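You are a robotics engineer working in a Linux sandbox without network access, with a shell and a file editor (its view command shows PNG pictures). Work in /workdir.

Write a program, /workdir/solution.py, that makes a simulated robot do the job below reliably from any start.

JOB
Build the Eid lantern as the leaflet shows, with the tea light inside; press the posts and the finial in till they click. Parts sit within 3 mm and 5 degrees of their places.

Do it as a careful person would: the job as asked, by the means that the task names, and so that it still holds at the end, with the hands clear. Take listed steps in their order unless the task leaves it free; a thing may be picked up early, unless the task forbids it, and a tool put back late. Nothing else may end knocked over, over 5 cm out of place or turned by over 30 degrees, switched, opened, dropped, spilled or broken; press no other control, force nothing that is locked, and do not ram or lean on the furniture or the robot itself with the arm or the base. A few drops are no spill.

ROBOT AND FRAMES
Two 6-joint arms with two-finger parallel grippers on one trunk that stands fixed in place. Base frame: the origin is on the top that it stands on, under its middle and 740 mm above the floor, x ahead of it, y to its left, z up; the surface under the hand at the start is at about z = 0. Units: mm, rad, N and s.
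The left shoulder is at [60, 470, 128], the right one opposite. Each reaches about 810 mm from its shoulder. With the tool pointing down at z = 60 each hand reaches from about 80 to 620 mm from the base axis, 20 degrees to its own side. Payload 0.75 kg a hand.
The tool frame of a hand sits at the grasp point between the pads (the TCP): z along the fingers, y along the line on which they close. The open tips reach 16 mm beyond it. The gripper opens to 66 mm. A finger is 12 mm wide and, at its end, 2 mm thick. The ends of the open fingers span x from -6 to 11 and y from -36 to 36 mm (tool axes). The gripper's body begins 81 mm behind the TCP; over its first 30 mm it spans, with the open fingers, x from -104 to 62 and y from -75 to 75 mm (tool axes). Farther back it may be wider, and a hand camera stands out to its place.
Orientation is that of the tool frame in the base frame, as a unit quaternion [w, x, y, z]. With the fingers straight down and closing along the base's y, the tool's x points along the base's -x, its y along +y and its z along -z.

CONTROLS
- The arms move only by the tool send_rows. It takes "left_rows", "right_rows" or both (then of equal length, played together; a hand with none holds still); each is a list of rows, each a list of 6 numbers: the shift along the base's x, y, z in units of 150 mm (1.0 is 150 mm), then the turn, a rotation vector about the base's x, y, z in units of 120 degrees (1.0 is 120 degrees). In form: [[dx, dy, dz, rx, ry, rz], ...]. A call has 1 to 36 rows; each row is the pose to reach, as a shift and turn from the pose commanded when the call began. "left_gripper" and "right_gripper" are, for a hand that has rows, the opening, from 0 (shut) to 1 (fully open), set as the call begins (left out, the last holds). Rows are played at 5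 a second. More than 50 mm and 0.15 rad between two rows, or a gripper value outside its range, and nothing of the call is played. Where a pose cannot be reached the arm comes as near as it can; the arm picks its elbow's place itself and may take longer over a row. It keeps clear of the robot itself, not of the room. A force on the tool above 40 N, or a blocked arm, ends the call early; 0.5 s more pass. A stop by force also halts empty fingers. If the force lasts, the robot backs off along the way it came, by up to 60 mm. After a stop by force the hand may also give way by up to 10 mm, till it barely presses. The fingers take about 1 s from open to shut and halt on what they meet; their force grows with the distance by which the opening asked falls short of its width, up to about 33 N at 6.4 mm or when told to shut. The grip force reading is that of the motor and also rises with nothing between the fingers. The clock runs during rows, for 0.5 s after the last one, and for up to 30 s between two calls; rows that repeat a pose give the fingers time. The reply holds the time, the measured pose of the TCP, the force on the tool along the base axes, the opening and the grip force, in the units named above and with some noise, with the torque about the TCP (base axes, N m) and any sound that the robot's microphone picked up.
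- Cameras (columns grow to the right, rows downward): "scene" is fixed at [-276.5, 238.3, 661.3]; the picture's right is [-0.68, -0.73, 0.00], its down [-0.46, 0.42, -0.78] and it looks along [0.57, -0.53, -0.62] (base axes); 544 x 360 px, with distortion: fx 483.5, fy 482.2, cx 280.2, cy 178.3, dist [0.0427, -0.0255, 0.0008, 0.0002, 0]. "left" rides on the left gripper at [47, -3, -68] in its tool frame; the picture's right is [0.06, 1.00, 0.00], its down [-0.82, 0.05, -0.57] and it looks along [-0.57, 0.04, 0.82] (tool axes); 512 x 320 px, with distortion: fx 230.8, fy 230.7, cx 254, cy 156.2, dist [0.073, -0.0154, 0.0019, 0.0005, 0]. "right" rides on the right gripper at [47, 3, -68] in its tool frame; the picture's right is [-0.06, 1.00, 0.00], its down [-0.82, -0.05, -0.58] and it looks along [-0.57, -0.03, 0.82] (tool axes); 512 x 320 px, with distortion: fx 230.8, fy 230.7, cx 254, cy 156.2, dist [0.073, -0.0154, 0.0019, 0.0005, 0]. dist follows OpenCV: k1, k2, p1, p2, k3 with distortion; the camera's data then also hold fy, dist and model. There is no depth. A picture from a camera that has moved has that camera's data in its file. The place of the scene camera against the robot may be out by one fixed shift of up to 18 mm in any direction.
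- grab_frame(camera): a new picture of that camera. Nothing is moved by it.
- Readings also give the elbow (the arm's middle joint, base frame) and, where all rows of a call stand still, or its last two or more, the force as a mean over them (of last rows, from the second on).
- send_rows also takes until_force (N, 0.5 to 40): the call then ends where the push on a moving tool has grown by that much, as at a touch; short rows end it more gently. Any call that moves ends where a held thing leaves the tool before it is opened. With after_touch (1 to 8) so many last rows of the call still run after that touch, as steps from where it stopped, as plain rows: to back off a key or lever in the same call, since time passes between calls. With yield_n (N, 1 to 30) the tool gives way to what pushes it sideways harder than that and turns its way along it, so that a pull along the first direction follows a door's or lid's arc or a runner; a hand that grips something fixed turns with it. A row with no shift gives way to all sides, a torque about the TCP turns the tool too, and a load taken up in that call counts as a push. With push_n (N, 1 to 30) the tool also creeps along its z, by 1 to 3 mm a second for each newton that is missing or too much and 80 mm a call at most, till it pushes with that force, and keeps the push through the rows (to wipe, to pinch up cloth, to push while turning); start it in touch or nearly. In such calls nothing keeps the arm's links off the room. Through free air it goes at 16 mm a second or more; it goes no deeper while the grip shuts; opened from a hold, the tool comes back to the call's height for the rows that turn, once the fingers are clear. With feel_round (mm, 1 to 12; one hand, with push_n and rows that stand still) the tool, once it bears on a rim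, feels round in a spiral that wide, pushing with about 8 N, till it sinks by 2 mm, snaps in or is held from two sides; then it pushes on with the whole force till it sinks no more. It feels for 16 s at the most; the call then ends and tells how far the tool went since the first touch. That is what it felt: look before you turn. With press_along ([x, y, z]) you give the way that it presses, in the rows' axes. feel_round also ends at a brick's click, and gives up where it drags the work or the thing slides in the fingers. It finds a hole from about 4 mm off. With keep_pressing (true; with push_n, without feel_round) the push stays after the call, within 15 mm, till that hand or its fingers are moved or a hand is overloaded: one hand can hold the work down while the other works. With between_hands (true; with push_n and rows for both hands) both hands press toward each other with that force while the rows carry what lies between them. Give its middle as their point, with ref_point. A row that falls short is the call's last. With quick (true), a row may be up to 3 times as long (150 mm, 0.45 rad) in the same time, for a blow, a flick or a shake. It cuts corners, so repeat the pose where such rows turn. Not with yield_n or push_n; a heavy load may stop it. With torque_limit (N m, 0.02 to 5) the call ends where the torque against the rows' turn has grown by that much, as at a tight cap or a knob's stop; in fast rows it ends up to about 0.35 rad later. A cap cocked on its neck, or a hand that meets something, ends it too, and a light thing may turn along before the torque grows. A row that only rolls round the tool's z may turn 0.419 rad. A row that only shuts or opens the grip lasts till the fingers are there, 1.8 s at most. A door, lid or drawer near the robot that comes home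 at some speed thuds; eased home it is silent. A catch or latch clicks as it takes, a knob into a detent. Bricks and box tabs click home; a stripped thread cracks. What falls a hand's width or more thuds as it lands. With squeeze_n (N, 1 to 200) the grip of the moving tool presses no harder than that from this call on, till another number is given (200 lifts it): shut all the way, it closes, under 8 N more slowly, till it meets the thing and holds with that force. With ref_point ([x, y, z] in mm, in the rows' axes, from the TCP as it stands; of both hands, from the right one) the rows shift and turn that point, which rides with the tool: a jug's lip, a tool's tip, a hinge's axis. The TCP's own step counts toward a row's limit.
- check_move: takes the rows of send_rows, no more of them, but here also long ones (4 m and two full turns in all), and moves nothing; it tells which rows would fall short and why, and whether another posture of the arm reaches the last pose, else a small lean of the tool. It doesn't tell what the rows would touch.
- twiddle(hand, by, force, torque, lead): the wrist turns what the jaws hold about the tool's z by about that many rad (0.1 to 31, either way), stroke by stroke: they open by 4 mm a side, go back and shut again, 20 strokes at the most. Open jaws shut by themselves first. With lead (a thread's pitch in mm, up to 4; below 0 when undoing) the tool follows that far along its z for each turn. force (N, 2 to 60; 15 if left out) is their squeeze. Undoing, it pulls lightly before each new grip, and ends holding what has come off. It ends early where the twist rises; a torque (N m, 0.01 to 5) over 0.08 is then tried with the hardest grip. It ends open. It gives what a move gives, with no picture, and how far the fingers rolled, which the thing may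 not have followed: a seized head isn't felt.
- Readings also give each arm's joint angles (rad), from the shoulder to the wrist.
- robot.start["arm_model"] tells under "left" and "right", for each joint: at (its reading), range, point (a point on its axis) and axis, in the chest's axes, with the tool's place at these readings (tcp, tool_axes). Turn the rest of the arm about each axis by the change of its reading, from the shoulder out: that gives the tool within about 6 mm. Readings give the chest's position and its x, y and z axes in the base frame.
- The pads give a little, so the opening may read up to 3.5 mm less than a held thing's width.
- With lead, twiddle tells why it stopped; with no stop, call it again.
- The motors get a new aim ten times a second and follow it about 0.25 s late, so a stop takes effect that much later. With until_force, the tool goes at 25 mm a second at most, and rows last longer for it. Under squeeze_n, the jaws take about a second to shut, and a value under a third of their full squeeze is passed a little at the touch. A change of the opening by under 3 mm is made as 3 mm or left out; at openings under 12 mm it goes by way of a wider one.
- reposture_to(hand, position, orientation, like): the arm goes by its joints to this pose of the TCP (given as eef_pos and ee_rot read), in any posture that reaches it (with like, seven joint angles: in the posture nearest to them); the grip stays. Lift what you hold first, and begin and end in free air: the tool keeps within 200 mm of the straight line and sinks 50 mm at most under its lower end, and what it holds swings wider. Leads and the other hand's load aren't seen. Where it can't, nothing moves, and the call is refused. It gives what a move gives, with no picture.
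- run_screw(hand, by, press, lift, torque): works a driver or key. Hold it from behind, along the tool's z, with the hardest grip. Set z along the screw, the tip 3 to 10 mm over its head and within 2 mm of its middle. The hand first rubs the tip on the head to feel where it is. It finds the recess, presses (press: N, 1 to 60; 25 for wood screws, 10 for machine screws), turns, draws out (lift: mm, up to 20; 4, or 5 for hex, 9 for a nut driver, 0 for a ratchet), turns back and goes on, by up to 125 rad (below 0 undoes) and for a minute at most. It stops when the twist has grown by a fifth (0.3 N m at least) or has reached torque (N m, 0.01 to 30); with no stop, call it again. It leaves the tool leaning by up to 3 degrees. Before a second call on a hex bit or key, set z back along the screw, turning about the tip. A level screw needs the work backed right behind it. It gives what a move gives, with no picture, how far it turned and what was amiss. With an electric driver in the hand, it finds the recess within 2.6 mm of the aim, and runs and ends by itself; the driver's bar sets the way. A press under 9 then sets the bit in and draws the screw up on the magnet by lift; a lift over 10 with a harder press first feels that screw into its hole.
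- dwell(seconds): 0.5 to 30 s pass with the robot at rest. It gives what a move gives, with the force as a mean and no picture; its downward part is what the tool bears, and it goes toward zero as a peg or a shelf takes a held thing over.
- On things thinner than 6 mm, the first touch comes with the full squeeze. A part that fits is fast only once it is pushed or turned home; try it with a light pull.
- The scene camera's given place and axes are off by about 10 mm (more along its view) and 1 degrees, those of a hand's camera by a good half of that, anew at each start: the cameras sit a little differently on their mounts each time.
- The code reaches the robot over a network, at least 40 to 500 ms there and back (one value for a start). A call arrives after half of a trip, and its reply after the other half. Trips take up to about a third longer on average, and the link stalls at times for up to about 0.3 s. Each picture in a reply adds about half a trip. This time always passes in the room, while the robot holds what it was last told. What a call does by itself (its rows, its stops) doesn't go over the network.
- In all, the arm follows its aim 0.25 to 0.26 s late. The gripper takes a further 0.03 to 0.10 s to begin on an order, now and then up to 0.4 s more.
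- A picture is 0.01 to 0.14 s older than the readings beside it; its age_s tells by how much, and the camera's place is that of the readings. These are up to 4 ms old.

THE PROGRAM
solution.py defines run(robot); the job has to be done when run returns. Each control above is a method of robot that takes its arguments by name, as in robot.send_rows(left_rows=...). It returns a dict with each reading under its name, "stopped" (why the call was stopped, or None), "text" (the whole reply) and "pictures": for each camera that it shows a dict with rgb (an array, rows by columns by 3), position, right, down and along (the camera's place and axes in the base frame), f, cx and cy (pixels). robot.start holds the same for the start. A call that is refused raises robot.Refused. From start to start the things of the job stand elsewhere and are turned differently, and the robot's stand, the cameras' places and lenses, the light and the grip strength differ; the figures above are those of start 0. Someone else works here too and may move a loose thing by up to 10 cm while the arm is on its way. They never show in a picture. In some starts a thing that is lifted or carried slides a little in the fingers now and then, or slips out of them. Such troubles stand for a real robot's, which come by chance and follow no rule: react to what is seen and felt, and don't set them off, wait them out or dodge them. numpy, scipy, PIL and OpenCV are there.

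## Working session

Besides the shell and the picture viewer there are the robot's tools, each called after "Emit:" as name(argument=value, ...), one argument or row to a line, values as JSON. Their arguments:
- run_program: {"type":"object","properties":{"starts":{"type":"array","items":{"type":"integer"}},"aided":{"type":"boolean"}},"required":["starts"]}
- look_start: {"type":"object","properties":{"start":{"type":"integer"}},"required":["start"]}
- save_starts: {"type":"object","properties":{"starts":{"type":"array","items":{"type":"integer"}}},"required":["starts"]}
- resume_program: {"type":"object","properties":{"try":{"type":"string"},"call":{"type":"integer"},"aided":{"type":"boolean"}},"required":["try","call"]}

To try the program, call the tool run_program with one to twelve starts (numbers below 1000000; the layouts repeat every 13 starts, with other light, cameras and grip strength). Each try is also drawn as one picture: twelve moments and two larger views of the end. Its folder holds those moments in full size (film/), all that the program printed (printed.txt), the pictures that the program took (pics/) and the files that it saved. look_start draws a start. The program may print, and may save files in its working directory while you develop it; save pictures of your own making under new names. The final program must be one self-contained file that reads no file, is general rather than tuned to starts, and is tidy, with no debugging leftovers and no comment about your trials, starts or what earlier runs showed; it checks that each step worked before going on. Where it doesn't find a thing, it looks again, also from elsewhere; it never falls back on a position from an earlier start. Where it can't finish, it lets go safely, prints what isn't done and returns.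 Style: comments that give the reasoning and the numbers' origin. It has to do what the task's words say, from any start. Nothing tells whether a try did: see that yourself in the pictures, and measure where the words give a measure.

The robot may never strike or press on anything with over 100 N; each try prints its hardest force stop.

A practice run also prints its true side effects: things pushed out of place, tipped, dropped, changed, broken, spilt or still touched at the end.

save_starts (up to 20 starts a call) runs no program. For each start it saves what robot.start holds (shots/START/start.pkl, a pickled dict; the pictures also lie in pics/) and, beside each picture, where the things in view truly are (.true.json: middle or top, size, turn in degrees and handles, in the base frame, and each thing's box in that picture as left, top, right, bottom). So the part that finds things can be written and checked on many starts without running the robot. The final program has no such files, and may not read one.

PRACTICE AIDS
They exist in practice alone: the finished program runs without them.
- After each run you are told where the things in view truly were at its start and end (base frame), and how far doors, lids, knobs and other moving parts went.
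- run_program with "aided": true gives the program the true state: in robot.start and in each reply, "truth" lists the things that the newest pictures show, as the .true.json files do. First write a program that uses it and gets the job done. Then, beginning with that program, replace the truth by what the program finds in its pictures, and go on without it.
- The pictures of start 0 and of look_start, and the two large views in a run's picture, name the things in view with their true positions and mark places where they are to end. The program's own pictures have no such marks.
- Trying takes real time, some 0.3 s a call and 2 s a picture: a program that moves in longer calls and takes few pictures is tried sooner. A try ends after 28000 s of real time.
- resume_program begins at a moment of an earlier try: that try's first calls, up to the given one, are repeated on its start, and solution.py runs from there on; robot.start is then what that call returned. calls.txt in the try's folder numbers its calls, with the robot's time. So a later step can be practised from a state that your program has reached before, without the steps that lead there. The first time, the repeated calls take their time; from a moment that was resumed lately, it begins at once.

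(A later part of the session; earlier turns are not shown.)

View /tmp/c1.png

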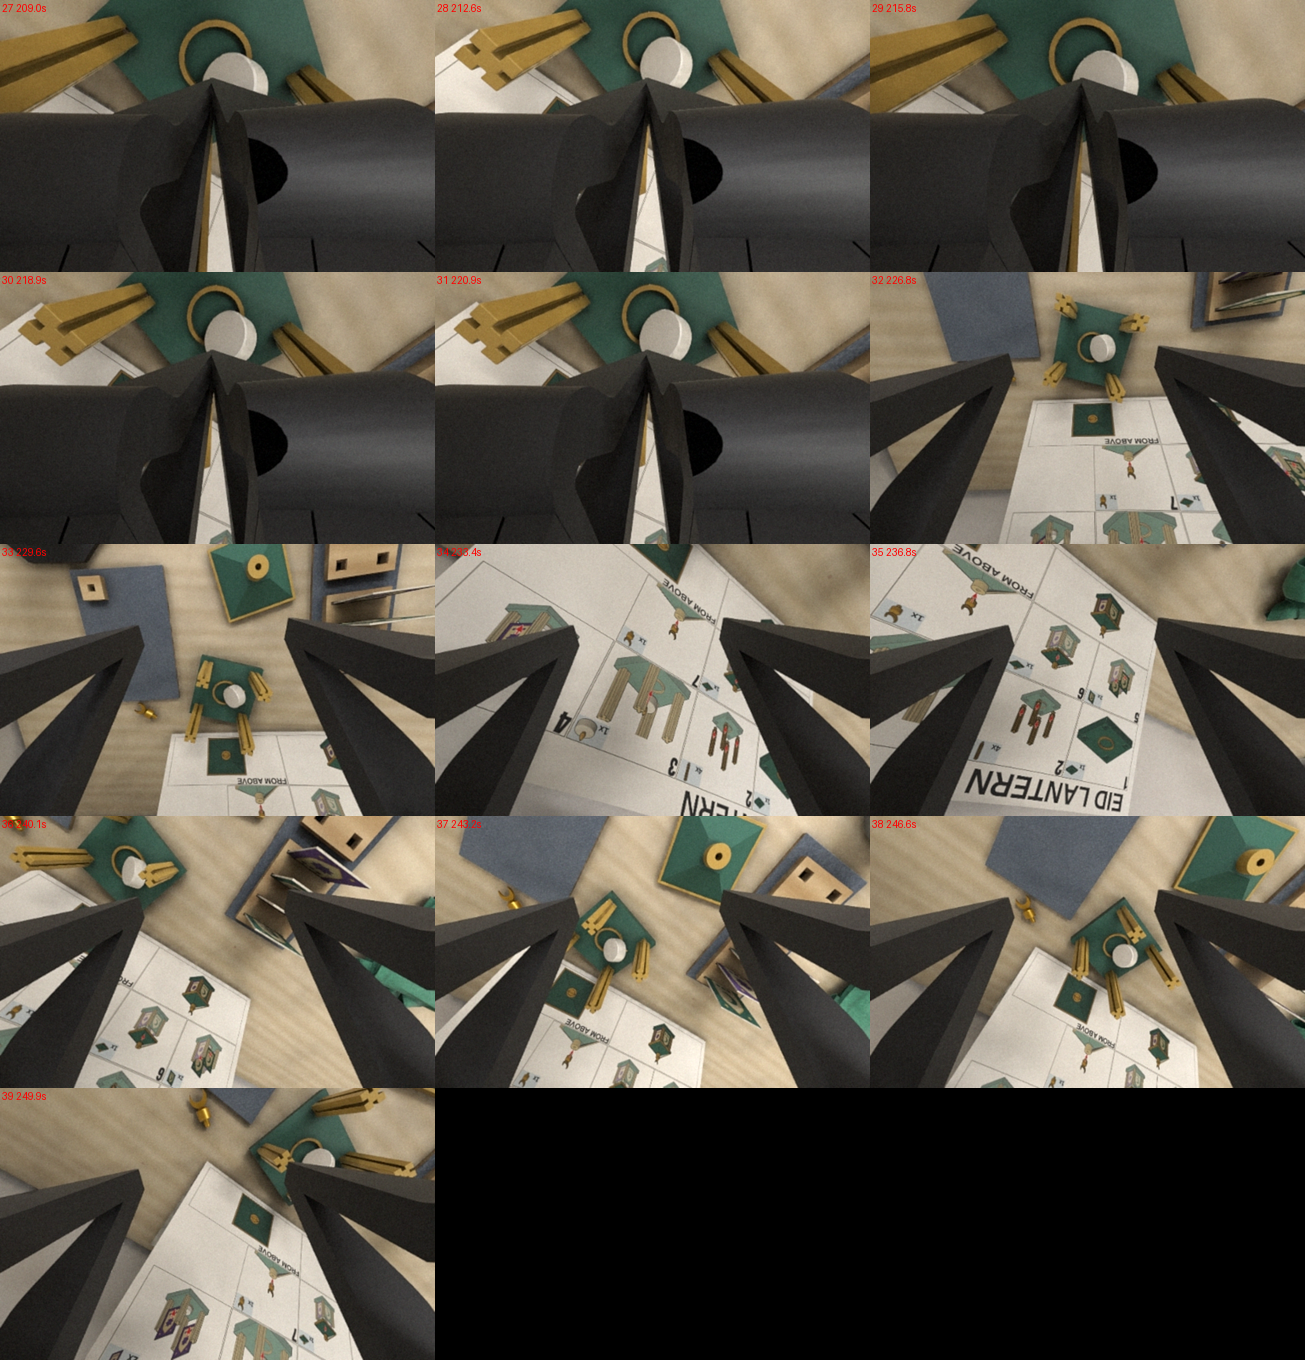

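```bash
cd /workdir && sed -n 286,384p src/g_job.py; cat src/f_eyes.py
```

```text
    def on_board(self, spot, margin):
        if not self.world.known(self.board):
            return False
        return (np.abs(apply(inv(self.board.pose), (*spot, 0))[:2]) < BOARD.corners[:, :2].max(0) - margin).all()

    def free_spot(self, rest, grip, ignore=(), coming=()):
        """The nearest place in which to lay the held part, resting so, with ample room to take it by `grip`."""
        arm, part, obstacles = self.arm, self.held, self.obstacles()
        here, radius = self.world.where(part)[:2, 3], max(np.abs(apply(rest, part.shape.corners)[:, :2]).max(), 35) + 15
        standing = obstacles[obstacles[:, 2] > BOARD_TOP + 1]
        # If it sits rolled in the fingers, it is laid down rolled, to keep the hand off the table.
        rolls = (0, 90, -90, 180) if part in self.posts else sorted(range(-90, 91, 10), key=abs)
        rests = [rest @ turn(Z * roll * DEG) for roll in rolls]
        rest = next((T for T in rests if self.clearance(T @ inv(part.pose), obstacles[:0], load=False) > 0), rest)
        spots = [np.array([x, y]) for x in range(130, 520, 25) for y in range(-600, -80, 25)]
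        spots = [spot for spot in spots if 220 < np.linalg.norm(arm.shoulder[:2] - spot) < 490]
        for room, spot in itertools.product((12, 5), sorted(spots, key=lambda p: np.linalg.norm(p - here))):
            # It has to be the bare table, or the bare board well within its edges.
            near = obstacles[np.linalg.norm(obstacles[:, :2] - spot, axis=1) < radius, 2]
            if len(near) and not (near.max() < BOARD_TOP + 1 and self.on_board(spot, radius - 10)):
                continue
            inward = np.arctan2(*(arm.shoulder[:2] - spot)[::-1])
            lies = [flat(*spot, inward + a, near.max(initial=0)) @ rest for a in ALL_ROUND[::2]]
            hands = [T @ inv(part.pose) for T in lies]

            def roomy(k):
                return self.way_to(part, grip, lies[k], None, ignore, coming, room) is not None
            # A round part has room in all its turns or in none.
            if part.shape.repeats or roomy(0):
                k = self.best(hands, grip.opening, standing,
                              suits=lambda k: roomy(k) and self.free_route(raised(hands[k], 25)))
                if k is not None:
                    return lies[k]
        raise Trouble(f"there is no free spot for the {part.name}")

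    def hover(self, seat, a, looks):
        """Bring the held part over its seat by way of some (aside, height) looks. Returns what they miss."""
        for n, (aside, height) in enumerate(looks):
            T = self.over(seat, seat.rim + height, a) @ inv(self.held.pose)
            if aside:
                views = [T @ shift(abs(aside) / 4, aside * share) for share in (1, 0.8, 0.6)]
                self.travel(next((U for U in views if self.arm.joints_for(U) is not None), self.reachable(views[0])))
            elif n:
                self.arm.straight(T, 10)
            else:
                self.travel(T)
            if not n:
                self.jostled(seat.on.root())
            missing = self.see(seat.on, self.held)
            if missing:
                return missing
        if looks[-1][0]:
            self.travel(self.over(seat, seat.rim + 25, a) @ inv(self.held.pose))
            self.arm.straight(self.over(seat, seat.rim + 10, a) @ inv(self.held.pose), 10)
        return []

    def enter(self, seat, opening, goal, newtons, looks=((0, 22), (0, 9)), ignore=()):
        """Lower the held part to `goal` mm above its seat and press with so many newtons; with none, it has
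        to get there freely. It is in once a picture shows it clearly below the rim, or the fingertips down
        on the rim; else it is tried again, also a little aside. Returns the turn that was used."""
        arm, world, part = self.arm, self.world, self.held
        low = part.shape.corners[:, 2].min()
        # How far the pictures may be out: a panel is seen edge-on, and the finial is small and round.
        unsure = (4, 0.3) if part in self.panels else (1.2, 1.2) if part is self.finial else (0.6, 0.6)
        for aside in np.array([(0, 0), (0, 0), (0.4, 1), (-0.4, -1), (1, -0.4), (-1, 0.4), (0, 0)]) * unsure:
            ends = [self.over(seat, seat.rim, a) @ inv(part.pose) for a in seat.turns]
            k = self.best(ends, opening, self.obstacles(ignore), 2.5)
            if k is None:
                raise Trouble(f"the hand finds no way to bring the {part.name} to its place")
            missing = self.hover(seat, seat.turns[k], looks)
            if seat.on in missing:
                self.search(seat.on.root())
            if missing:
                continue
            tip = apply(part.pose, (0, 0, low))
            for height, give in ((seat.rim + 1.5, 6), (goal, 2.5)):
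                freely = arm.funnel(tip, apply(self.over(seat, height + low), (*aside, 0)), 2.5, give)
            if newtons:
                arm.push(tip, newtons)
            world.doubt(part, self.IN_GRIP)
            self.jostled(seat.on.root())
            # From here the roof hides what it is put on.
            self.see(*([part] if part is self.roof else [seat.on, part]))
            height, tips = apply(inv(self.over(seat, 0)) @ arm.tool(), [part.pose[:3, 3], FINGERTIP])[:, 2]
            if (newtons or freely) and (height < max(seat.rim - 3.5, (seat.rim + goal) / 2) or tips < seat.rim + 1.5):
                return seat.turns[k]
            arm.relax()
            arm.straight(raised(arm.tool(), max(seat.rim - height, 0) + 15), 10, free=False)
        raise Trouble(f"the {part.name} does not go into its place")

    def click(self, seat):
        """Press the held part ever harder till the microphone hears it click, and let go. Returns whether it did.
        The force is taken off slowly, since a jerk can pop the part out again."""
        arm, part = self.arm, self.held
        place = inv(self.world.where(seat.on)) @ self.world.where(part)
        for newtons in range(12, 31, 4):
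            if arm.clicks <= self.earlier_clicks:
                arm.push(part.pose[:3, 3], newtons)


# ---------------------------------------------------------------- finding things and getting about

def spread(shifts, degrees):
    return np.r_[shifts, np.array(degrees) * DEG]


def raised(T, height):
    return shift(z=height) @ T


def backed(T, height):
    """Raised within the plane between the fingers, so that a rolled hand passes what lies between them."""
    up = Z - T[2, 1] * T[:3, 1]
    return shift(*up * height / up[2]) @ T


class Bench:
    """The right arm at the table: what it knows of the things, how it finds them, and how it gets about."""

    AREA = ((20, -680), (640, 200))
    # (x, y, z, heading, lean): together these show the whole area from above.
    VIEWS = [(300, -400, 280, 0, -20), (150, -220, 280, 0, -20), (270, -220, 280, 0, -20),
             (380, -220, 270, 0, -15), (290, -100, 260, 60, -10)]
    MORE_VIEWS = [(220, -330, 290, 90, -15), (330, -300, 280, -90, -15), (300, -540, 270, 0, -15),
                  (200, -60, 260, 90, -5), (400, -120, 240, 30, 0)]
    MIDDLE = (280, -380, 280)
    TRUNK_RADIUS = 45
    ON_TABLE = spread([15, 15, 0.05], [0.01, 0.01, 6])

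    def __init__(self, robot):
        self.robot, self.arm = robot, Arm(robot, "right")
        self.world = world = World(self.arm)
        self.base, self.rack = world.add("base", BASE), world.add("rack", RACK)
        self.posts = [world.add("post", POST) for _ in RACK_POSTS]
        self.panels = [world.add("panel", PANELS["green"]) for _ in RACK_PANELS]
        self.tea_light, self.roof = world.add("tea light", TEA_LIGHT), world.add("roof", ROOF)
        self.finial, self.board = world.add("finial", FINIAL), world.add("board", BOARD)
        # How far off a sweep may leave each of them. The small ones may be on the board or half on it.
        self.sweep_spread = {self.base: self.ON_TABLE, self.rack: self.ON_TABLE, self.board: self.ON_TABLE,
                             self.tea_light: spread([4, 4, 5], [1.5, 1.5, 0.01]),
                             self.roof: spread([5, 5, 5], [5, 5, 5]), self.finial: spread([4, 5, 4], [1, 15, 12])}
        self.sweep_spread.update({post: spread([3, 3, 4], [3, 3, 15]) for post in self.posts})
        self.leaflet, self.base_yaw, self.held, self.homes, self.seats = np.zeros((0, 3)), 0.0, None, {}, {}
        # The robot's own trunk, and this arm's column on its foot plate.
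        column = [circle(80, z) for z in range(0, 200, 20)] + [circle(100, 20, 48)]
        trunk = [circle(self.TRUNK_RADIUS, z) for z in range(0, 200, 20)]
        self.fixtures = self.body = np.vstack([np.vstack(column) + self.arm.shoulder * (1, 1, 0)] + trunk)

    # ---- finding

    def survey(self):
        arm, world = self.arm, self.world
        other = Arm(self.robot, "left")
        other.follow(other.arc_to(other.joints_for(shift(300, 420, 250) @ aimed(0))), 66)
        pictures = []
        for view in self.VIEWS:
            arm.follow(arm.arc_to(arm.joints_for(self.view_pose(*view))), 66)
            arm.wake()
            pictures.append(arm.look())
        arm.gains = table_gains([picture.rgb for picture in pictures])
        for picture in pictures:
            picture.rgb *= arm.gains.astype(np.float32)
        arm.mount = find_mount(pictures, arm.nominal_mount)
        # Till the base has taught the arm's errors, pictures do not fit together, so each is swept alone.
        if not any(self.find(self.base, [pictures[k]]) for k in (2, 3, 1, 0, 4)):
            self.search(self.base)
        for picture in sorted(pictures, key=lambda p: np.linalg.norm(p.q - world.last_q))[1:]:
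            self.study(picture, self.base)
        self.find_leaflet(pictures)
        self.find_wall(pictures)
        for post, T in zip(self.posts, RACK_POSTS):
            world.put(post, T, spread([0.3, 0.3, 0.1], [0.3, 0.3, 1]), self.rack)
        for panel, T in zip(self.panels, RACK_PANELS):
            world.put(panel, T, spread([0.5, 0.5, 0.1], [2, 0.1, 0.5]), self.rack)
        for thing in (self.rack, self.roof, self.tea_light, self.finial):
            if not self.find(thing, pictures):
                self.search(thing)
        self.find(self.board, pictures)
        self.read_colours(pictures)

    @staticmethod
    def view_pose(x, y, z, heading, lean):
        return shift(x, y, z) @ aimed(heading * DEG, lean * DEG)

    def find_leaflet(self, pictures):
        """The leaflet is the only wide white thing. It leans back by 20 degrees from its foot, 265 mm high."""
        plan = Plan(self.world, pictures, (380, -620), (720, 200))
        white = cv2.blur((plan.colour("white", 0)[0] > 0.15).astype(np.float32), (20, 20)) > 0.45
        foot = np.array([plan.xy[row, line.argmax()] for row, line in enumerate(white) if line.sum() > 20])
        if len(foot) > 20:
            # Its straight foot is taken from the middle of the rows, where nothing stands before it.
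            slope = np.median((foot[20:, 0] - foot[:-20, 0]) / (foot[20:, 1] - foot[:-20, 1]))
            x = np.median(foot[:, 0] - slope * foot[:, 1])
            ends = foot[np.abs(x + slope * foot[:, 1] - foot[:, 0]) < 20, 1]
            self.leaflet = np.array([(x + slope * y + 0.364 * z, y, z) for z in range(0, 280, 20)
                                     for y in np.arange(ends.min() - 30, ends.max() + 40, 20)]).reshape(-1, 3)

    def find_wall(self, pictures):
        """The room's wall runs along the table's right edge, some 20 mm beyond it."""
        plan = Plan(self.world, pictures, (100, -800), (400, -500))
        like, seen = plan.colour("table", 0)
        amount = (like * seen).sum(1) / np.maximum(seen.sum(1), 1)
        edge = plan.xy[np.argmax(amount > amount.max() / 2), 0, 1]
        wall = [(x, edge - 20, z) for x in range(0, 700, 25) for z in range(0, 500, 25)]
        self.fixtures = np.vstack([self.fixtures, wall])

    def read_colours(self, pictures):
        """The two panels whose faces show the most purple against green are the purple ones."""
        face = np.array([(x, 0, z) for x in np.linspace(-33, 33, 12) for z in np.linspace(25, 92, 12)])
        purple = np.zeros(len(self.panels))
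        for k, panel in enumerate(self.panels):
            seen = []
            for picture in pictures:
                to_camera = inv(self.arm.camera(picture))
                points = apply(to_camera @ self.world.where(panel), face)
                pixels = picture.project(points)
                shows = picture.inside(pixels) & (points[:, 2] > 20)
                for other in self.panels[:k] + self.panels[k + 1:]:
                    back = inv(to_camera @ self.world.where(other))
                    shows &= ~other.shape.hides(back[:3, 3], apply(back, points), 3)
                seen.append([picture.sample(pixels[None], picture.map(c))[0] @ shows for c in ("purple", "green")])
            amounts = np.sum(seen, 0)
            purple[k] = (amounts[0] + 1) / (amounts.sum() + 2)
        for rank, k in enumerate(np.argsort(-purple)):
            colour = "purple" if rank < 2 else "green"
            self.panels[k].name, self.panels[k].shape = colour + " panel", PANELS[colour]

    def within_bounds(self, plan):
        """The cells of a plan that are clear of the robot's trunk, and before the leaflet with its drawings."""
        allowed = np.linalg.norm(plan.xy, axis=2) > self.TRUNK_RADIUS + 10
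        if len(self.leaflet):
            foot = self.leaflet[self.leaflet[:, 2] == 0]
            allowed &= plan.xy[..., 0] < np.interp(plan.xy[..., 1], foot[:, 1], foot[:, 0], np.inf, np.inf)
        return allowed

    def close_ups(self, point):
        """Up to four pictures of a point from different sides, 230 mm off, with it just beyond the fingertips."""
        heading, pictures = np.arctan2(*(point - self.arm.shoulder)[1::-1]), []
        for lean, roll in ((-20, 0), (-5, 28), (15, 0), (-5, -28), (20, -25), (20, 25), (35, 0), (40, 25), (40, -25)):
            T = shift(*point) @ aimed(heading, lean * DEG, roll * DEG) @ shift(32, 0, -148)
            if len(pictures) < 4 and self.clearance(T, self.obstacles(), 66) > 15:
                with contextlib.suppress(Trouble):
                    self.travel(T, 66)
                    pictures.append(self.arm.look())
        return pictures

    def find_post(self, post, pictures):
        """A fallen post may lean on anything. So a streak of gold in the last picture that no known thing
        explains is looked at from several sides. Its edges then tell its roll, and at which end its peg is."""
        world, post.pose, post.on = self.world, None, None
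        golden = [t for t in world.things if world.known(t) and t not in (self.base, self.rack, self.board)]
        plan = Plan(world, pictures[-1:], *self.AREA, golden)
        allowed = self.within_bounds(plan)
        score, place = plan.sweep(POST, 0, allowed, 1)[0]
        # A post in full view scores 0.7, and what is not seen 0.3.
        if score < 0.45:
            return False
        pictures = self.close_ups(place[:3, 3] + 25 * Z)
        middle = Plan(world, pictures, *self.AREA, golden).bar(allowed) if len(pictures) > 1 else None
        return middle is not None and self.fit_post(post, pictures, middle)

    def fit_post(self, post, pictures, middle):
        """Fit a post whose middle is roughly known: first in every roll, then with its peg at either end."""
        world, play = self.world, self.sweep_spread[post]

        def fit_from(T, share):
            world.put(post, T, play * share)
            return world.fit(pictures, [post], 8)

        def peg(fit):
            return sum((marks.choose(fit.items[i][2], 1)[1] - 0.15)[marks.points[:, 2] < -0.5].sum()
                       for i, marks in fit.marks.items())
        fits = [fit_from(middle @ flat(0, 0, roll * DEG, -POST_LENGTH / 2), 1) for roll in range(0, 90, 18)]
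        fits += [fit_from(fit.poses[post], 1) for fit in fits]
        T = max(fits, key=lambda fit: fit.merits[post]).poses[post]
        ends = [T, T @ shift(z=POST_LENGTH) @ turn(X * np.pi)]
        fit = fit_from(max(ends, key=lambda U: peg(fit_from(U, 0.4))), 0.4)
        if fit.shows(post):
            world.keep(fit)
        else:
            post.pose = None
        return fit.shows(post)

    def find(self, thing, pictures, on_top=False):
        """Sweep the pictures for a loose thing's colours, and try the best places by its edges.
        It is sought on the table and the board, or with `on_top` on the rack, the base and the like."""
        world, thing.pose, thing.on = self.world, None, None
        plan = Plan(world, pictures, *self.AREA, [self.held] if self.held else [])
        allowed = self.within_bounds(plan)
        for other in (self.base, self.rack) + (() if thing is self.board else (self.roof, self.tea_light)):
            if other.on is None and world.known(other) and not on_top:
                own = (plan.xy - other.pose[:2, 3]) @ other.pose[:2, :2]
                allowed &= (np.abs(own) > other.shape.corners[:, :2].max(0) + 3).any(2)
        floor = BASE_TOP if on_top else 0 if self.sweep_spread[thing] is self.ON_TABLE else BOARD_TOP / 2
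        # Under its roof, the base is found by way of that.
        mark, on_thing = (self.roof, self.roof.pose) if self.roof.on is thing else (thing, np.eye(4))
        # The tea light's edges have a merit of 0.3 to 0.7, and a white corner of the leaflet up to 0.25.
        least_merit = 0.28 if thing is self.tea_light else 0
        for score, place in plan.sweep(mark.shape, floor + on_thing[2, 3], allowed):
            # A big thing may be mostly hidden. The finial scores 0.6, and wood, being nearly gold, 0.15.
            if score < (0.3 if thing is self.finial else 0.1):
                break
            tries = []
            for rest in [mark.shape.rest] + mark.shape.mixups:
                T = place @ rest @ inv(on_thing)
                if thing is self.base:
                    # Of the square's four turns, the one nearest to the last keeps what is built on it in place.
                    T = T @ turn(Z * 90 * DEG * np.round(wrap(self.base_yaw - yaw_of(T)) / (90 * DEG)))
                world.put(thing, T, self.sweep_spread[thing])
                fits = [world.fit([picture], self.with_load(thing), 10) for picture in pictures]
                fits = [fit for fit in fits if fit.shows(mark) and fit.merits[mark] > least_merit]
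                # From afar they look much alike, so a mix-up has to fit better by a tenth.
                merit = sum(f.shares[mark] - 0.1 * bool(tries) for f in fits)
                tries.append((merit, T, sorted(fits, key=lambda f: -f.shares[mark] * f.counts[mark])))
            _, thing.pose, fits = max(tries, key=lambda t: t[0])
            if fits:
                world.keep(fits[0])
                for fit in fits[1:3]:
                    self.study(fit.picture, thing)
                return True
        thing.pose = None
        return False

    def search(self, thing):
        """Look for a loose thing: a small one first from here, then any from high up, beginning over and
        round where it was."""
        if thing not in self.sweep_spread:
            raise Gone(f"the {thing.name} has fallen, and the hand can take it only standing")
        views = self.VIEWS + self.MORE_VIEWS
        if thing.pose is not None:
            x, y = self.world.where(thing)[:2, 3]
            heading = np.arctan2(y - self.arm.shoulder[1], x - self.arm.shoulder[0]) / DEG
            views = sorted(views, key=lambda v: np.hypot(v[0] + 30 - x, v[1] - y))
            # The robot's own trunk is in the way of views nearer than 100 mm.
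            views[2:2] = [(max(x + dx, 100), y + dy, 250, heading, -10) for dx, dy, _ in circle(120, 0, 6)]
        if self.base.pose is not None:
            self.base_yaw = yaw_of(self.base.pose)

        def found_in(pictures):
            if thing in self.posts:
                return self.find_post(thing, pictures)
            # On top of other things only the white tea light is unmistakable; the rest is sought there last.
            return self.find(thing, pictures) or (thing is self.tea_light and self.find(thing, pictures, True))
        if thing in (self.tea_light, self.roof, self.finial) and found_in([self.arm.look()]):
            return
        self.rise(240 - self.arm.tool()[2, 3])
        thing.pose, thing.on = None, None
        pictures = []
        for T in (self.reachable(self.view_pose(*view)) for view in views):
            with contextlib.suppress(Trouble):
                if self.clearance(T, self.obstacles(), 66) > 0:
                    self.travel(T, None if self.held else 66)
                    pictures.append(self.arm.look())
                    if found_in(pictures[-2:]):
                        return
        if not (thing in (self.roof, self.finial) and any(self.find(thing, [p], True) for p in pictures)):
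            raise Gone(f"the {thing.name} is nowhere to be seen")

    def with_load(self, *things):
        """These things with all that stands on them or that they stand on."""
        return [t for t in self.world.things if t.root() in [thing.root() for thing in things]]

    def study(self, picture, *needed):
        """Learn from a picture about the needed things. Returns those of them that it does not show. Two
        things that stand on one vouch for it, and one of them does if it is merely out of sight."""
        wanted = self.with_load(*needed)
        while wanted:
            fit = self.world.fit([picture], wanted)
            wrong = [t for t in wanted if fit.counts[t] >= 12 and not fit.shows(t)]
            if not wrong:
                self.world.keep(fit)
                shown = [t for t in wanted if fit.shows(t)]
                vouched = [t for t in needed if sum(s.on is t for s in shown) >= (1 if t in wanted else 2)]
                return [t for t in needed if t not in shown + vouched]
            wanted.remove(min(wrong, key=fit.shares.get))
        return list(needed)

    # ---- getting about

    def obstacles(self, ignore=()):
        things = [t for t in self.world.things if self.world.known(t) and t is not self.held and t not in ignore]
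        return np.vstack([self.leaflet, self.fixtures] + [apply(self.world.where(t), t.shape.cloud()) for t in things])

    def clearance(self, T, obstacles, opening=None, load=True):
        """The room between the obstacles and the hand at T, with its fingers and what it holds."""
        opening = self.arm.opening if opening is None else opening
        parts = [(HAND, np.eye(4))] + [(finger, shift(y=side * opening / 2)) for side, finger in FINGERS]
        if self.held and load:
            parts.append((self.held.shape, self.held.pose))
        near = apply(inv(T), obstacles[np.linalg.norm(obstacles - T[:3, 3], axis=1) < 300])
        if apply(T, HAND.corners)[:, 2].min() < BOARD_TOP + 4:
            return -99
        over_table = apply(T @ parts[-1][1], parts[-1][0].corners)[:, 2].min() if self.held and load else 99
        return min(over_table, *(shape.distance(apply(inv(U), near)) for shape, U in parts))

    def near_body(self, poses):
        """The robot keeps up to 35 mm more room to its own body than this model does, so there it is asked."""
        return any(self.clearance(T, self.body, 66, False) < 35 for T in poses)

    def may_go_down(self, T, margin):
        """Whether the robot would bring the hand down to T, even if that were `margin` mm nearer to its body."""
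        arm, poses = self.arm, [raised(T, h) for h in (60, 60, 30, 0)]
        if not self.near_body(poses):
            return True
        inward = unit(min((arm.shoulder - T[:3, 3], -T[:3, 3]), key=lambda v: np.hypot(*v[:2])) * (1, 1, 0))
        stops = [arm.joints_for(self.reachable(shift(*inward * s) @ U)) for s, U in zip([-80] + [margin] * 3, poses)]
        stops = [q for q in stops if q is not None]
        # The way there is no part of the question; it only leads the joints round, 80 mm farther out.
        return not (stops and arm.balks([*np.linspace(arm.q, stops[0], 9)[1:], *stops[1:]], 8))

    def reachable(self, T):
        """T, leant away from the shoulder as little as the arm needs, about the foot of what it holds."""
        pivot = (T @ self.held.pose if self.held else T)[:3, 3]
        axis = unit(np.cross(pivot - self.arm.shoulder, Z))
        for lean in np.arange(0, 46, 3) * DEG:
            leant = shift(*pivot) @ turn(axis * lean) @ shift(*-pivot) @ T
            if self.arm.joints_for(raised(leant, 5)) is not None:
                return leant
        return T

    def rise(self, height):
        """Straight up by so much, or by as much of it as the arm can."""
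        for h in np.arange(height, 0, -10):
            path = self.arm.line_to(self.reachable(raised(self.arm.tool(), h)))
            if path:
                self.arm.follow(path)
                self.arm.wake()
                return

    def route(self, T, level, speed):
        """The joints along a way to T: straight up to a height, over in an arc, and straight down."""
        arm = self.arm
        up, down = (self.reachable(raised(U, level - U[2, 3])) if level > U[2, 3] + 10 else None
                    for U in (arm.tool(), T))
        path = [arm.q] if up is None else arm.line_to(up, speed * 0.7)
        over = None if path is None else arm.joints_for(T if down is None else down, path[-1])
        if over is None:
            return None
        last = [] if down is None else arm.line_to(T, speed * 0.7, over)
        return None if last is None else path[up is None:] + arm.arc_to(over, speed, path[-1]) + last

    def free_route(self, T, opening=None):
        """The lowest route to T that passes 15 mm clear of everything. Failing that, a tighter and slower one,
        or None. Right over an end it need only be as clear as that is, and 1 mm more for each 4 mm aside."""
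        arm = self.arm
        obstacles, here = self.obstacles(), arm.tool()
        width = max(arm.opening, opening or 0)
        ends = [(U[:2, 3], self.clearance(U, obstacles, fingers)) for U, fingers in ((here, width), (T, opening))]

        def passes(U, room, give):
            near_ends = (clear - give + np.linalg.norm(U[:2, 3] - at) / 4 for at, clear in ends)
            return self.clearance(U, obstacles, width) > min(room, *near_ends)
        for room, give, speed in ((15, 2.5, 45), (8, 4, 20), (3, 4, 12)):
            for level in np.arange(min(here[2, 3], T[2, 3]), 380, 25):
                path = self.route(T, level, 10)
                if path and all(passes(arm.tool(q), room, give) for q in path):
                    if not (self.near_body(map(arm.tool, path)) and arm.balks(path[::-1 - len(path) // 36][::-1])):
                        return self.route(T, level, speed)
        return None

    def travel(self, T, opening=None, detour=True):
        path = self.free_route(T, opening)
        if path is None and detour and self.arm.joints_for(T) is not None:
            # Near the wall or the leaflet the hand has no room to turn; high over the middle it has.
            # Fingers that are to narrow do so on the way there, and then need less room.
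            narrower = opening if opening is not None and opening < self.arm.opening else None
            self.travel(self.reachable(pose(self.arm.tool()[:3, :3], self.MIDDLE)), narrower, False)
            path = self.free_route(T, opening)
        if path is None:
            raise Trouble(f"there is no free way to {T[:3, 3].round()}")
        if not self.arm.follow(path, opening):
            raise Trouble(f"the arm was stopped on its way ({self.arm.stopped})")

    def best(self, poses, opening, obstacles, room=4, headroom=25, suits=None):
        """Which of some tool poses is the most upright and least twisted one that has room, can be
        reached, also from above, is rolled by under 45 degrees and `suits` what is to follow; else None."""
        costs = {}
        for k, T in enumerate(poses):
            q = self.arm.joints_for(T)
            above = None if q is None else self.arm.joints_for(raised(T, headroom))
            if above is not None and abs(T[2, 1]) < 0.7:
                costs[k] = 3 * (np.pi - tilt_of(T)) + 0.25 * abs(q[3]) + 0.25 * abs(q[5]) + 2 * (abs(q[4]) < 0.5)
        for k in sorted(costs, key=costs.get):
            if all(self.clearance(raised(poses[k], h), obstacles, opening, False) > room for h in (0, 20, 40, 60)):
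                if (suits is None or suits(k)) and self.may_go_down(poses[k], min(room + 3, 6)):
                    return k
        return None
```

```bash
cd /workdir && for d in runs/0[4-7]*_start*; do [ -f $d/log.txt ] || continue; n=$(head -1 $d/log.txt | awk '{print $1}'); l=$(grep -h "!! LOST" $d/log.txt | sed -e 's/.*LOST //' -e 's/ held.*//' -e 's/ tool.*//' | tr '\n' ','); p=$(head -1 $d/printed.txt | cut -c1-70); if [ -n "$l" ] || [[ "$p" == Stopped* ]]; then echo "${d#runs/} first=$n [$l] $p"; fi; done | awk '$2 ~ /first=[0-9]$/ || $2 ~ /first=1[0-9]$/' | cut -c1-170; echo; ls -d runs/0[4-7]*_start* | wc -l
```

```text
041_start33 first=2 [finial,finial,] The lantern is built.
041_start39 first=2 [post,] The lantern is built.
044_start43 first=2 [finial,] The lantern is built.
044_start44 first=2 [green panel,] The lantern is built.
044_start54 first=2 [finial,finial,finial,finial,] The lantern is built.
049_start56 first=2 [] Stopped: the tea light does not go into its place. Not in place: tea l
049_start57 first=2 [tea light,finial,] The lantern is built.
049_start63 first=2 [roof,] The lantern is built.
050_start67 first=2 [post,] Stopped: the post has fallen, and the hand can take it only standing. 
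050_start69 first=2 [finial,] The lantern is built.
050_start71 first=2 [post,] Stopped: the post has fallen, and the hand can take it only standing. 
050_start73 first=2 [finial,] The lantern is built.
051_start77 first=2 [post,] Stopped: the post is nowhere to be seen. Not in place: post.
051_start78 first=2 [] Stopped: there is no free spot for the post. Not in place: post, post,
051_start80 first=2 [] Stopped: the post could not be gripped. Not in place: post, post.
052_start77 first=2 [] Stopped: the post does not stay in its place. Not in place: post, post
052_start78 first=2 [post,] The lantern is built.
052_start80 first=2 [] Stopped: the hand finds no way to take the post. Not in place: post, p
053_start83 first=2 [] Stopped: the post is nowhere to be seen. Not in place: post, post, pos
053_start84 first=2 [] Stopped: the post is nowhere to be seen. Not in place: post, post, pos
053_start85 first=2 [] Stopped: the hand finds no way to take the post. Not in place: post, p
056_start99 first=2 [finial,finial,] The lantern is built.
057_start107 first=2 [] Stopped: the roof is nowhere to be seen. Not in place: roof.
057_start108 first=2 [] Stopped: there is no free way to [ 332. -615.   53.]. Not in place: te
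057_start109 first=2 [post,] Stopped: there is no free way to [461.  16.  56.]. Not in place: tea l
057_start110 first=2 [post,roof,] The lantern is built.
057_start111 first=2 [] Stopped: the roof is nowhere to be seen. Not in place: roof.
057_start112 first=2 [tea light,] The lantern is built.
057_start113 first=2 [] Stopped: the hand finds no way to take the tea light. Not in place: te
058_start109 first=2 [] Stopped: the tea light is nowhere to be seen. Not in place: tea light,
061_start122 first=2 [roof,] The lantern is built.
068_start134 first=2 [finial,] finial at [ 280. -575.    9.] calls 88
079_start6003 first=2 [tea light,] Stopped: the tea light is nowhere to be seen. Not in place: tea light,

225
```

```bash
cd /workdir && cat src/c_shapes.py; sed -n 1,89p src/a_head.py
```

```text
# ---------------------------------------------------------------- the things (mm, measured in close-up pictures)

def finger_shape(side):
    """One finger in the tool frame, with its tip's inner face on y = 0: a wedge and its wide root."""
    def points(*p):
        return np.array(p, float) * (1, side, 1)
    near, far, outer = points((9.1, -0.2, 12.9), (-0.8, -0.2, 12.9), (9.1, 1.6, 12.9))
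    outer_back, far_back = points((18.6, 22.6, -35), (-18.3, 4.7, -35))
    shape = Shape().line(outer, outer_back, (1, 0, -0.3), -side * Y, "black")
    shape.line(far, far_back, (0, -side, -0.3), X, "black").line(near, far, (0, -side, -0.3), -Z, "black")
    shape.solid(points((9, 0, 12.8), (-0.7, 0, 12.8), (9, 1.5, 12.8), (-0.7, 1.5, 12.8),
                       (19.5, 5.3, -40), (19.5, 24.6, -40), (-30, 8.3, -68), (-30, 34, -68)))
    return shape.solid(points(*[(x, y, z) for x, z in ((19.5, -40), (25, -44), (27, -54), (22, -66), (0, -66))
                                for y in (6, 27)]))


FINGERS = [(side, finger_shape(side)) for side in (1, -1)]
FINGERTIP = np.array([4.2, 0, 12.9])
# The gripper's body as the task gives it, a wider part behind it up to the wrist, and the camera.
HAND = (Shape().solid(square(83, -81, 75, (-21, 0)) + square(83, -111, 75, (-21, 0)))
        .solid(square(90, -111, 80, (-20, 0)) + square(60, -230, 60))
        .solid(square(25, -52, 25, (50, 0)) + square(25, -111, 25, (50, 0))))


def fingers_in(picture, camera_in_tool, opening, wanted=False):
    return [(picture, shape, inv(camera_in_tool) @ shift(y=side * opening / 2), wanted) for side, shape in FINGERS]


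def find_mount(pictures, nominal):
    """The camera's true place on the hand, from the outline of the fully open fingers.

    A fit that begins too far off settles on each finger's long edge alone, which is 55 % of the outline. So it
    is begun from ever farther places (mm, camera axes) till both fingers are met all round."""
    def scene(x):
        return [item for p in pictures for item in fingers_in(p, nominal @ nudge(x), 66.0, True)]
    cov = np.diag(np.square([4, 4, 9] + [0.5 * DEG] * 3))
    places = itertools.product((0, -7, 7), (0, -6, 6, -12, 12), (0, -12, 12, -24, 24))
    for place in sorted(places, key=lambda p: np.linalg.norm(np.divide(p, (4, 4, 9)))):
        fit = Fit(scene, cov, [*place, 0, 0, 0], 30)
        if np.reshape(list(fit.found.values()), (-1, len(FINGERS))).mean(0).min() > 0.75:
            return nominal @ nudge(fit.x)
    raise Trouble("the hand's camera does not show the fingers")


BASE_TOP, BOARD_TOP = 18.0, 8.0
SOCKETS = [shift(42 * sx, 42 * sy, BASE_TOP) for sx, sy in ((1, 1), (1, -1), (-1, 1), (-1, -1))]
POST_LENGTH, PEG_LENGTH = 100.0, 12.0
POST_TOP = BASE_TOP + POST_LENGTH
PANEL_WIDTH, PANEL_HEIGHT, PANEL_THICKNESS = 75.0, 97.0, 2.0
TEA_LIGHT_HEIGHT, RING_HEIGHT = 16.0, 4.0
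COLLAR_TOP, EAVE_DEPTH, FINIAL_PEG, CRESCENT_MIDDLE = 62.0, 7.0, 9.8, 28.0
RACK_DEPTH = 13.0
RACK_POSTS = [shift(x, y, 21) for y in (-40, -95) for x in (28, -28)]
RACK_PANELS = [shift(0, y, 8) for y in (12, 46, 80, 114)]


def base_shape():
    shape = Shape().stack([square(57, 0), square(57, BASE_TOP)], [None, "green", "green"])
    for socket in SOCKETS:
        mouth = apply(socket, square(7.1, 0))
        for a, b in zip(mouth, np.roll(mouth, -1, 0)):
            shape.line(a, b, Z, np.cross(unit(b - a), Z), "green")
    top = BASE_TOP + RING_HEIGHT
    ring = [circle(23.1, BASE_TOP), circle(23.1, top), circle(19.8, top), circle(19.8, BASE_TOP)]
    shape.stack(ring, [None, "gold", "gold", "gold", None], hides=False)
    shape.patch("green", np.vstack([border(square(52, BASE_TOP)), circle(31, BASE_TOP)]))
    shape.patch("green", border(square(66, BASE_TOP / 2)), -1)
    return shape.patch("gold", circle(21.5, top), 0.7).patch("gold", circle(8, top), -0.5).lying(90 * DEG)


def post_shape():
    """16 mm square with a groove 3 wide and 4 deep in each face, on a wooden peg; the origin is at its shoulder."""
    face = np.array([(7.9, -7.9, 0), (7.9, -1.5, 0), (4, -1.5, 0), (4, 1.5, 0), (7.9, 1.5, 0)])
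    outline = np.vstack([apply(turn(Z * k * np.pi / 2), face) for k in range(4)])
    shape = Shape(0.65).stack([outline, outline + POST_LENGTH * Z], ["gold"] * 3, hides=False)
    for half, at in [(4, (0, 0))] + [(3.2, (4.7 * sx, 4.7 * sy)) for sx in (1, -1) for sy in (1, -1)]:
        shape.solid(square(half, 0, at=at) + square(half, POST_LENGTH, at=at))
    shape.patch("gold", [(x, y, 25) for x in range(-30, 31, 5) for y in (-4, 0, 4)]).lying(np.pi)
    return shape.stack([square(6, -PEG_LENGTH), square(6, 0)], ["wood", "wood", None])


def rack_shape():
    """A felt board with two wooden blocks, one for the posts and one for the panels."""
    shape = Shape().stack([square(62.5, z, 135) for z in (0, 7.7)], [None, "wood", "felt"])
    blocks = [(44.8, (0, -67.5)), (63.9, (0, 63))]
    for half, at in blocks:
        shape.stack([square(45.9, z, half, at) for z in (7.7, 21)], ["wood"] * 3)
    shape.patch("felt", np.vstack([border(square(55, 7.7, 129)), border(square(40, 7.7, 8, (0, -122)))]))
    shape.patch("felt", border(square(71, 4, 143)), -1)
    shape.patch("felt", np.vstack([border(square(36, 21, half - 9, at)) for half, at in blocks]), -1)
    return shape.patch("gold", np.vstack([apply(at, square(4, 50)) for at in RACK_POSTS]), 0.3)


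def board_shape():
    """The felt board on which the small parts came, with a wooden holder."""
    shape = Shape(0.4).stack([square(75, z, 115) for z in (0, BOARD_TOP)], [None, "wood", "felt"])
    shape.stack([square(17.5, z, at=(40, -85)) for z in (BOARD_TOP, 20)], ["wood"] * 3)
    shape.patch("felt", border(square(69, BOARD_TOP, 109))).patch("felt", border(square(83, 4, 123)), -1)
    return shape.patch("felt", border(square(10, 20, at=(40, -85))), -0.3)


def panel_shape(colour):
    """Printed on both faces (x across, z up from its foot), with white cut edges."""
    low, high = (square(PANEL_WIDTH / 2, z, PANEL_THICKNESS / 2) for z in (0, PANEL_HEIGHT))
    walls = [([low[i], low[(i + 1) % 4], high[(i + 1) % 4], high[i]], ("card" if i % 2 else colour))
             for i in range(4)]
    return Shape(0.3, 7.0).mesh(walls + [(low[::-1], "card"), (high, "card")], True).solid(low + high)


def tea_light_shape():
    top = TEA_LIGHT_HEIGHT
    shape = Shape().stack([circle(19, 0), circle(19, top)], ["white"] * 3, creases=True)
    flame = [circle(r, z, 12) for r, z in ((2.5, top), (4.4, 22), (4.2, 27), (0.7, 35.7))]
    shape.stack(flame, [None, "gold", "gold", "gold", None])
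    shape.patch("white", np.vstack([circle(11, top), circle(15, top)])).patch("white", circle(29, top / 2), -1)
    return shape.patch("gold", circle(1.5, 25, 4), 0.3).lying(0)


def roof_shape():
    """A green pyramid with a gold collar round the finial's hole. Its gold eave fits over the posts
    like a lid, with 1.5 mm of play."""
    shape = Shape().stack([square(57, 0), square(57, 11), square(53.1, 11), square(15.5, 42.5)],
                          [None, "gold", "gold", "green", None], creases=True)
    collar = [circle(14.1, 42.5), circle(14.1, COLLAR_TOP), circle(4.2, COLLAR_TOP), circle(4.2, 52)]
    shape.stack(collar, ["green", "gold", "gold", "any", None], hides=False, creases=True)
    shape.solid(np.vstack(collar[:2]))
    shape.patch("gold", circle(9, COLLAR_TOP)).patch("gold", border(square(55, 11)), 0.5)
    return shape.patch("green", border(square(46, 17))).patch("green", border(square(64, 11)), -1).lying(90 * DEG)


def finial_shape():
    """A round-tipped peg under a barrel, and on it a crescent in the x-z plane; the origin is at its shoulder."""
    profile = ((1.5, -9.8), (3.2, -8.4), (4, -6), (4, 0), (9, 0), (9, 13.5), (3, 16.5))
    shape = Shape(0.45).stack([circle(r, z, 20) for r, z in profile], ["gold"] * 7 + [None])
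    outer = [(11.7 * np.sin(a), CRESCENT_MIDDLE - 11.7 * np.cos(a)) for a in np.linspace(-126, 126, 17) * DEG]
    inner = [(9 * np.sin(a), 32.8 - 9 * np.cos(a)) for a in np.linspace(-103, 103, 17) * DEG]
    # Each ring is one cut across the crescent, from horn to horn.
    cuts = [[(xo, -1.5, zo), (xo, 1.5, zo), (xi, 1.5, zi), (xi, -1.5, zi)] for (xo, zo), (xi, zi) in zip(outer, inner)]
    shape.stack(cuts, ["gold"] * 18)
    # It lies with its crescent level, toward +x and 2 degrees down.
    shape.patch("gold", [(x, y, 13) for x in (2, 7, 12) for y in (-5, 0, 5)] + [(19, y, 10) for y in (-4, 0, 4)])
    shape.patch("gold", [(x, y, 10) for x in (-5, 24, 29) for y in ((0,) if x < 0 else (-9.5, 9.5))], 0.3)
    shape.patch("gold", border(square(32, 8, 18, (12, 0))), -1.5)
    level = pose(np.array([Y, Z, X]).T, (0, 0, 9.4))
    # After a fall the crescent may also stand on its rim, 6 degrees up.
    rest, on_rim = level @ turn(X * 2 * DEG), level @ turn(X * -6 * DEG) @ turn(Z * 90 * DEG)
    about_face = flat(22, 0, np.pi)
    return shape.lying(2 * np.pi, rest, [about_face @ rest, on_rim, about_face @ on_rim])


BASE, POST, RACK, TEA_LIGHT = base_shape(), post_shape(), rack_shape(), tea_light_shape()
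BOARD, ROOF, FINIAL = board_shape(), roof_shape(), finial_shape()
PANELS = {colour: panel_shape(colour) for colour in ("purple", "green")}
"""Builds the Eid lantern with the right arm, in the leaflet's order: four posts into the base, the tea light,
the purple panels, the green ones, the roof, and the finial with its crescent parallel to the green panels.

The arm's readings are out by millimetres and degrees, and the parts have about a millimetre of play. So the
hand's camera leads: edge models of the parts are fitted to its pictures, and one filter learns from them
where the things are, how the held part sits in the fingers, and what the arm's errors are. The base stays
where it stands, and the left arm only gets out of the way.
"""
import contextlib
import itertools
import re

import cv2
import numpy as np
from scipy.spatial import ConvexHull
from scipy.spatial.transform import Rotation


# ---------------------------------------------------------------- rigid motions (4 x 4, mm and rad)

X, Y, Z = np.eye(3)
DEG = np.pi / 180
QUARTERS = np.arange(4) * 90 * DEG
HALVES = QUARTERS[::2]
ALL_ROUND = np.arange(24) * 15 * DEG


def pose(R=None, p=(0, 0, 0)):
    T = np.eye(4)
    if R is not None:
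        T[:3, :3] = R
    T[:3, 3] = p
    return T


def shift(x=0.0, y=0.0, z=0.0):
    return pose(p=(x, y, z))


def turn(rotvec):
    return pose(cv2.Rodrigues(np.array(rotvec, float))[0])


def flat(x, y, yaw, z=0.0):
    """An upright pose."""
    return shift(x, y, z) @ turn(Z * yaw)


def nudge(v):
    """The pose for six numbers: a shift and a rotation vector."""
    return pose(turn(v[3:6])[:3, :3], v[:3])


def six(T):
    return np.r_[T[:3, 3], Rotation.from_matrix(T[:3, :3]).as_rotvec()]


def inv(T):
    return pose(T[:3, :3].T, -T[:3, :3].T @ T[:3, 3])


def apply(T, points):
    return np.asarray(points, float) @ T[:3, :3].T + T[:3, 3]


def unit(v):
    return v / np.maximum(np.linalg.norm(v, axis=-1, keepdims=True), 1e-12)


def wrap(angle, period=2 * np.pi):
    return (angle + period / 2) % period - period / 2


def yaw_of(T):
    return np.arctan2(T[1, 0] - T[0, 1], T[0, 0] + T[1, 1])


def tilt_of(T):
    return np.arccos(np.clip(T[2, 2], -1, 1))


def gap(A, B):
    """The shift and the rotation vector, in the outer frame's axes, that take pose A to pose B."""
    return np.r_[B[:3, 3] - A[:3, 3], Rotation.from_matrix(B[:3, :3] @ A[:3, :3].T).as_rotvec()]


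def moved(T, v):
    """The reverse of gap()."""
    return pose(turn(v[3:])[:3, :3] @ T[:3, :3], T[:3, 3] + v[:3])
```

```bash
cd /workdir && cat runs/079_start*/log.txt | grep "^   route" | awk '{n++; if($0~/same/)s++} END{print n,"routes",s,"same"}'; cat runs/079_start*/log.txt | grep "^   route" | grep -v same | sort | uniq -c | sort -rn | head -24 | cut -c1-130; echo; cat runs/079_start*/log.txt | grep "^   route" | grep -c "NEW none"; cat runs/079_start*/log.txt | grep "^   route" | grep -c "NEW level [0-9]* speed \(20\|12\)"
```

```text
429 routes 328 same
      2    route post | OLD level 129 speed 45 mid 12 | NEW level 154 speed 45 mid 36 0.2s
      1    route tea light | OLD level 94 speed 45 mid 7 | NEW level 144 speed 45 mid 14 0.7s
      1    route tea light | OLD level 86 speed 45 mid 11 | NEW level 161 speed 45 mid 29 1.0s
      1    route tea light | OLD level 145 speed 45 mid 14 | NEW level 170 speed 45 mid 39 0.8s
      1    route tea light | OLD level 137 speed 45 mid 9 | NEW level 162 speed 45 mid 29 0.9s
      1    route tea light | OLD level 137 speed 45 mid 7 | NEW level 262 speed 20 mid 8 2.3s
      1    route tea light | OLD level 135 speed 45 mid 8 | NEW level 160 speed 45 mid 34 1.1s
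      1    route tea light | OLD level 110 speed 45 mid 5 | NEW level 160 speed 45 mid 28 1.2s
      1    route roof | OLD level 182 speed 45 mid 15 | NEW level 207 speed 45 mid 28 0.7s
      1    route purple panel | OLD level 198 speed 45 mid 13 | NEW level 223 speed 45 mid 25 0.3s
      1    route purple panel | OLD level 195 speed 45 mid 14 | NEW level 220 speed 45 mid 25 0.4s
      1    route purple panel | OLD level 195 speed 45 mid 11 | NEW level 220 speed 45 mid 19 0.4s
      1    route purple panel | OLD level 194 speed 45 mid 11 | NEW level 219 speed 45 mid 25 0.3s
      1    route purple panel | OLD level 194 speed 45 mid 10 | NEW level 219 speed 45 mid 23 0.5s
      1    route purple panel | OLD level 193 speed 45 mid 9 | NEW level 218 speed 45 mid 23 0.5s
      1    route purple panel | OLD level 193 speed 45 mid 9 | NEW level 218 speed 45 mid 22 0.4s
      1    route purple panel | OLD level 193 speed 45 mid 8 | NEW level 218 speed 45 mid 22 0.4s
      1    route purple panel | OLD level 193 speed 45 mid 11 | NEW level 218 speed 45 mid 22 0.3s
      1    route purple panel | OLD level 192 speed 45 mid 8 | NEW level 217 speed 45 mid 19 0.3s
      1    route purple panel | OLD level 192 speed 45 mid 11 | NEW level 217 speed 45 mid 24 0.3s
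      1    route purple panel | OLD level 192 speed 45 mid 10 | NEW level 217 speed 45 mid 23 0.4s
      1    route purple panel | OLD level 169 speed 45 mid 7 | NEW level 194 speed 45 mid 14 0.3s
      1    route purple panel | OLD level 145 speed 45 mid 11 | NEW level 195 speed 45 mid 19 0.4s
      1    route purple panel | OLD level 120 speed 45 mid 9 | NEW level 220 speed 45 mid 25 0.3s

1
1
```

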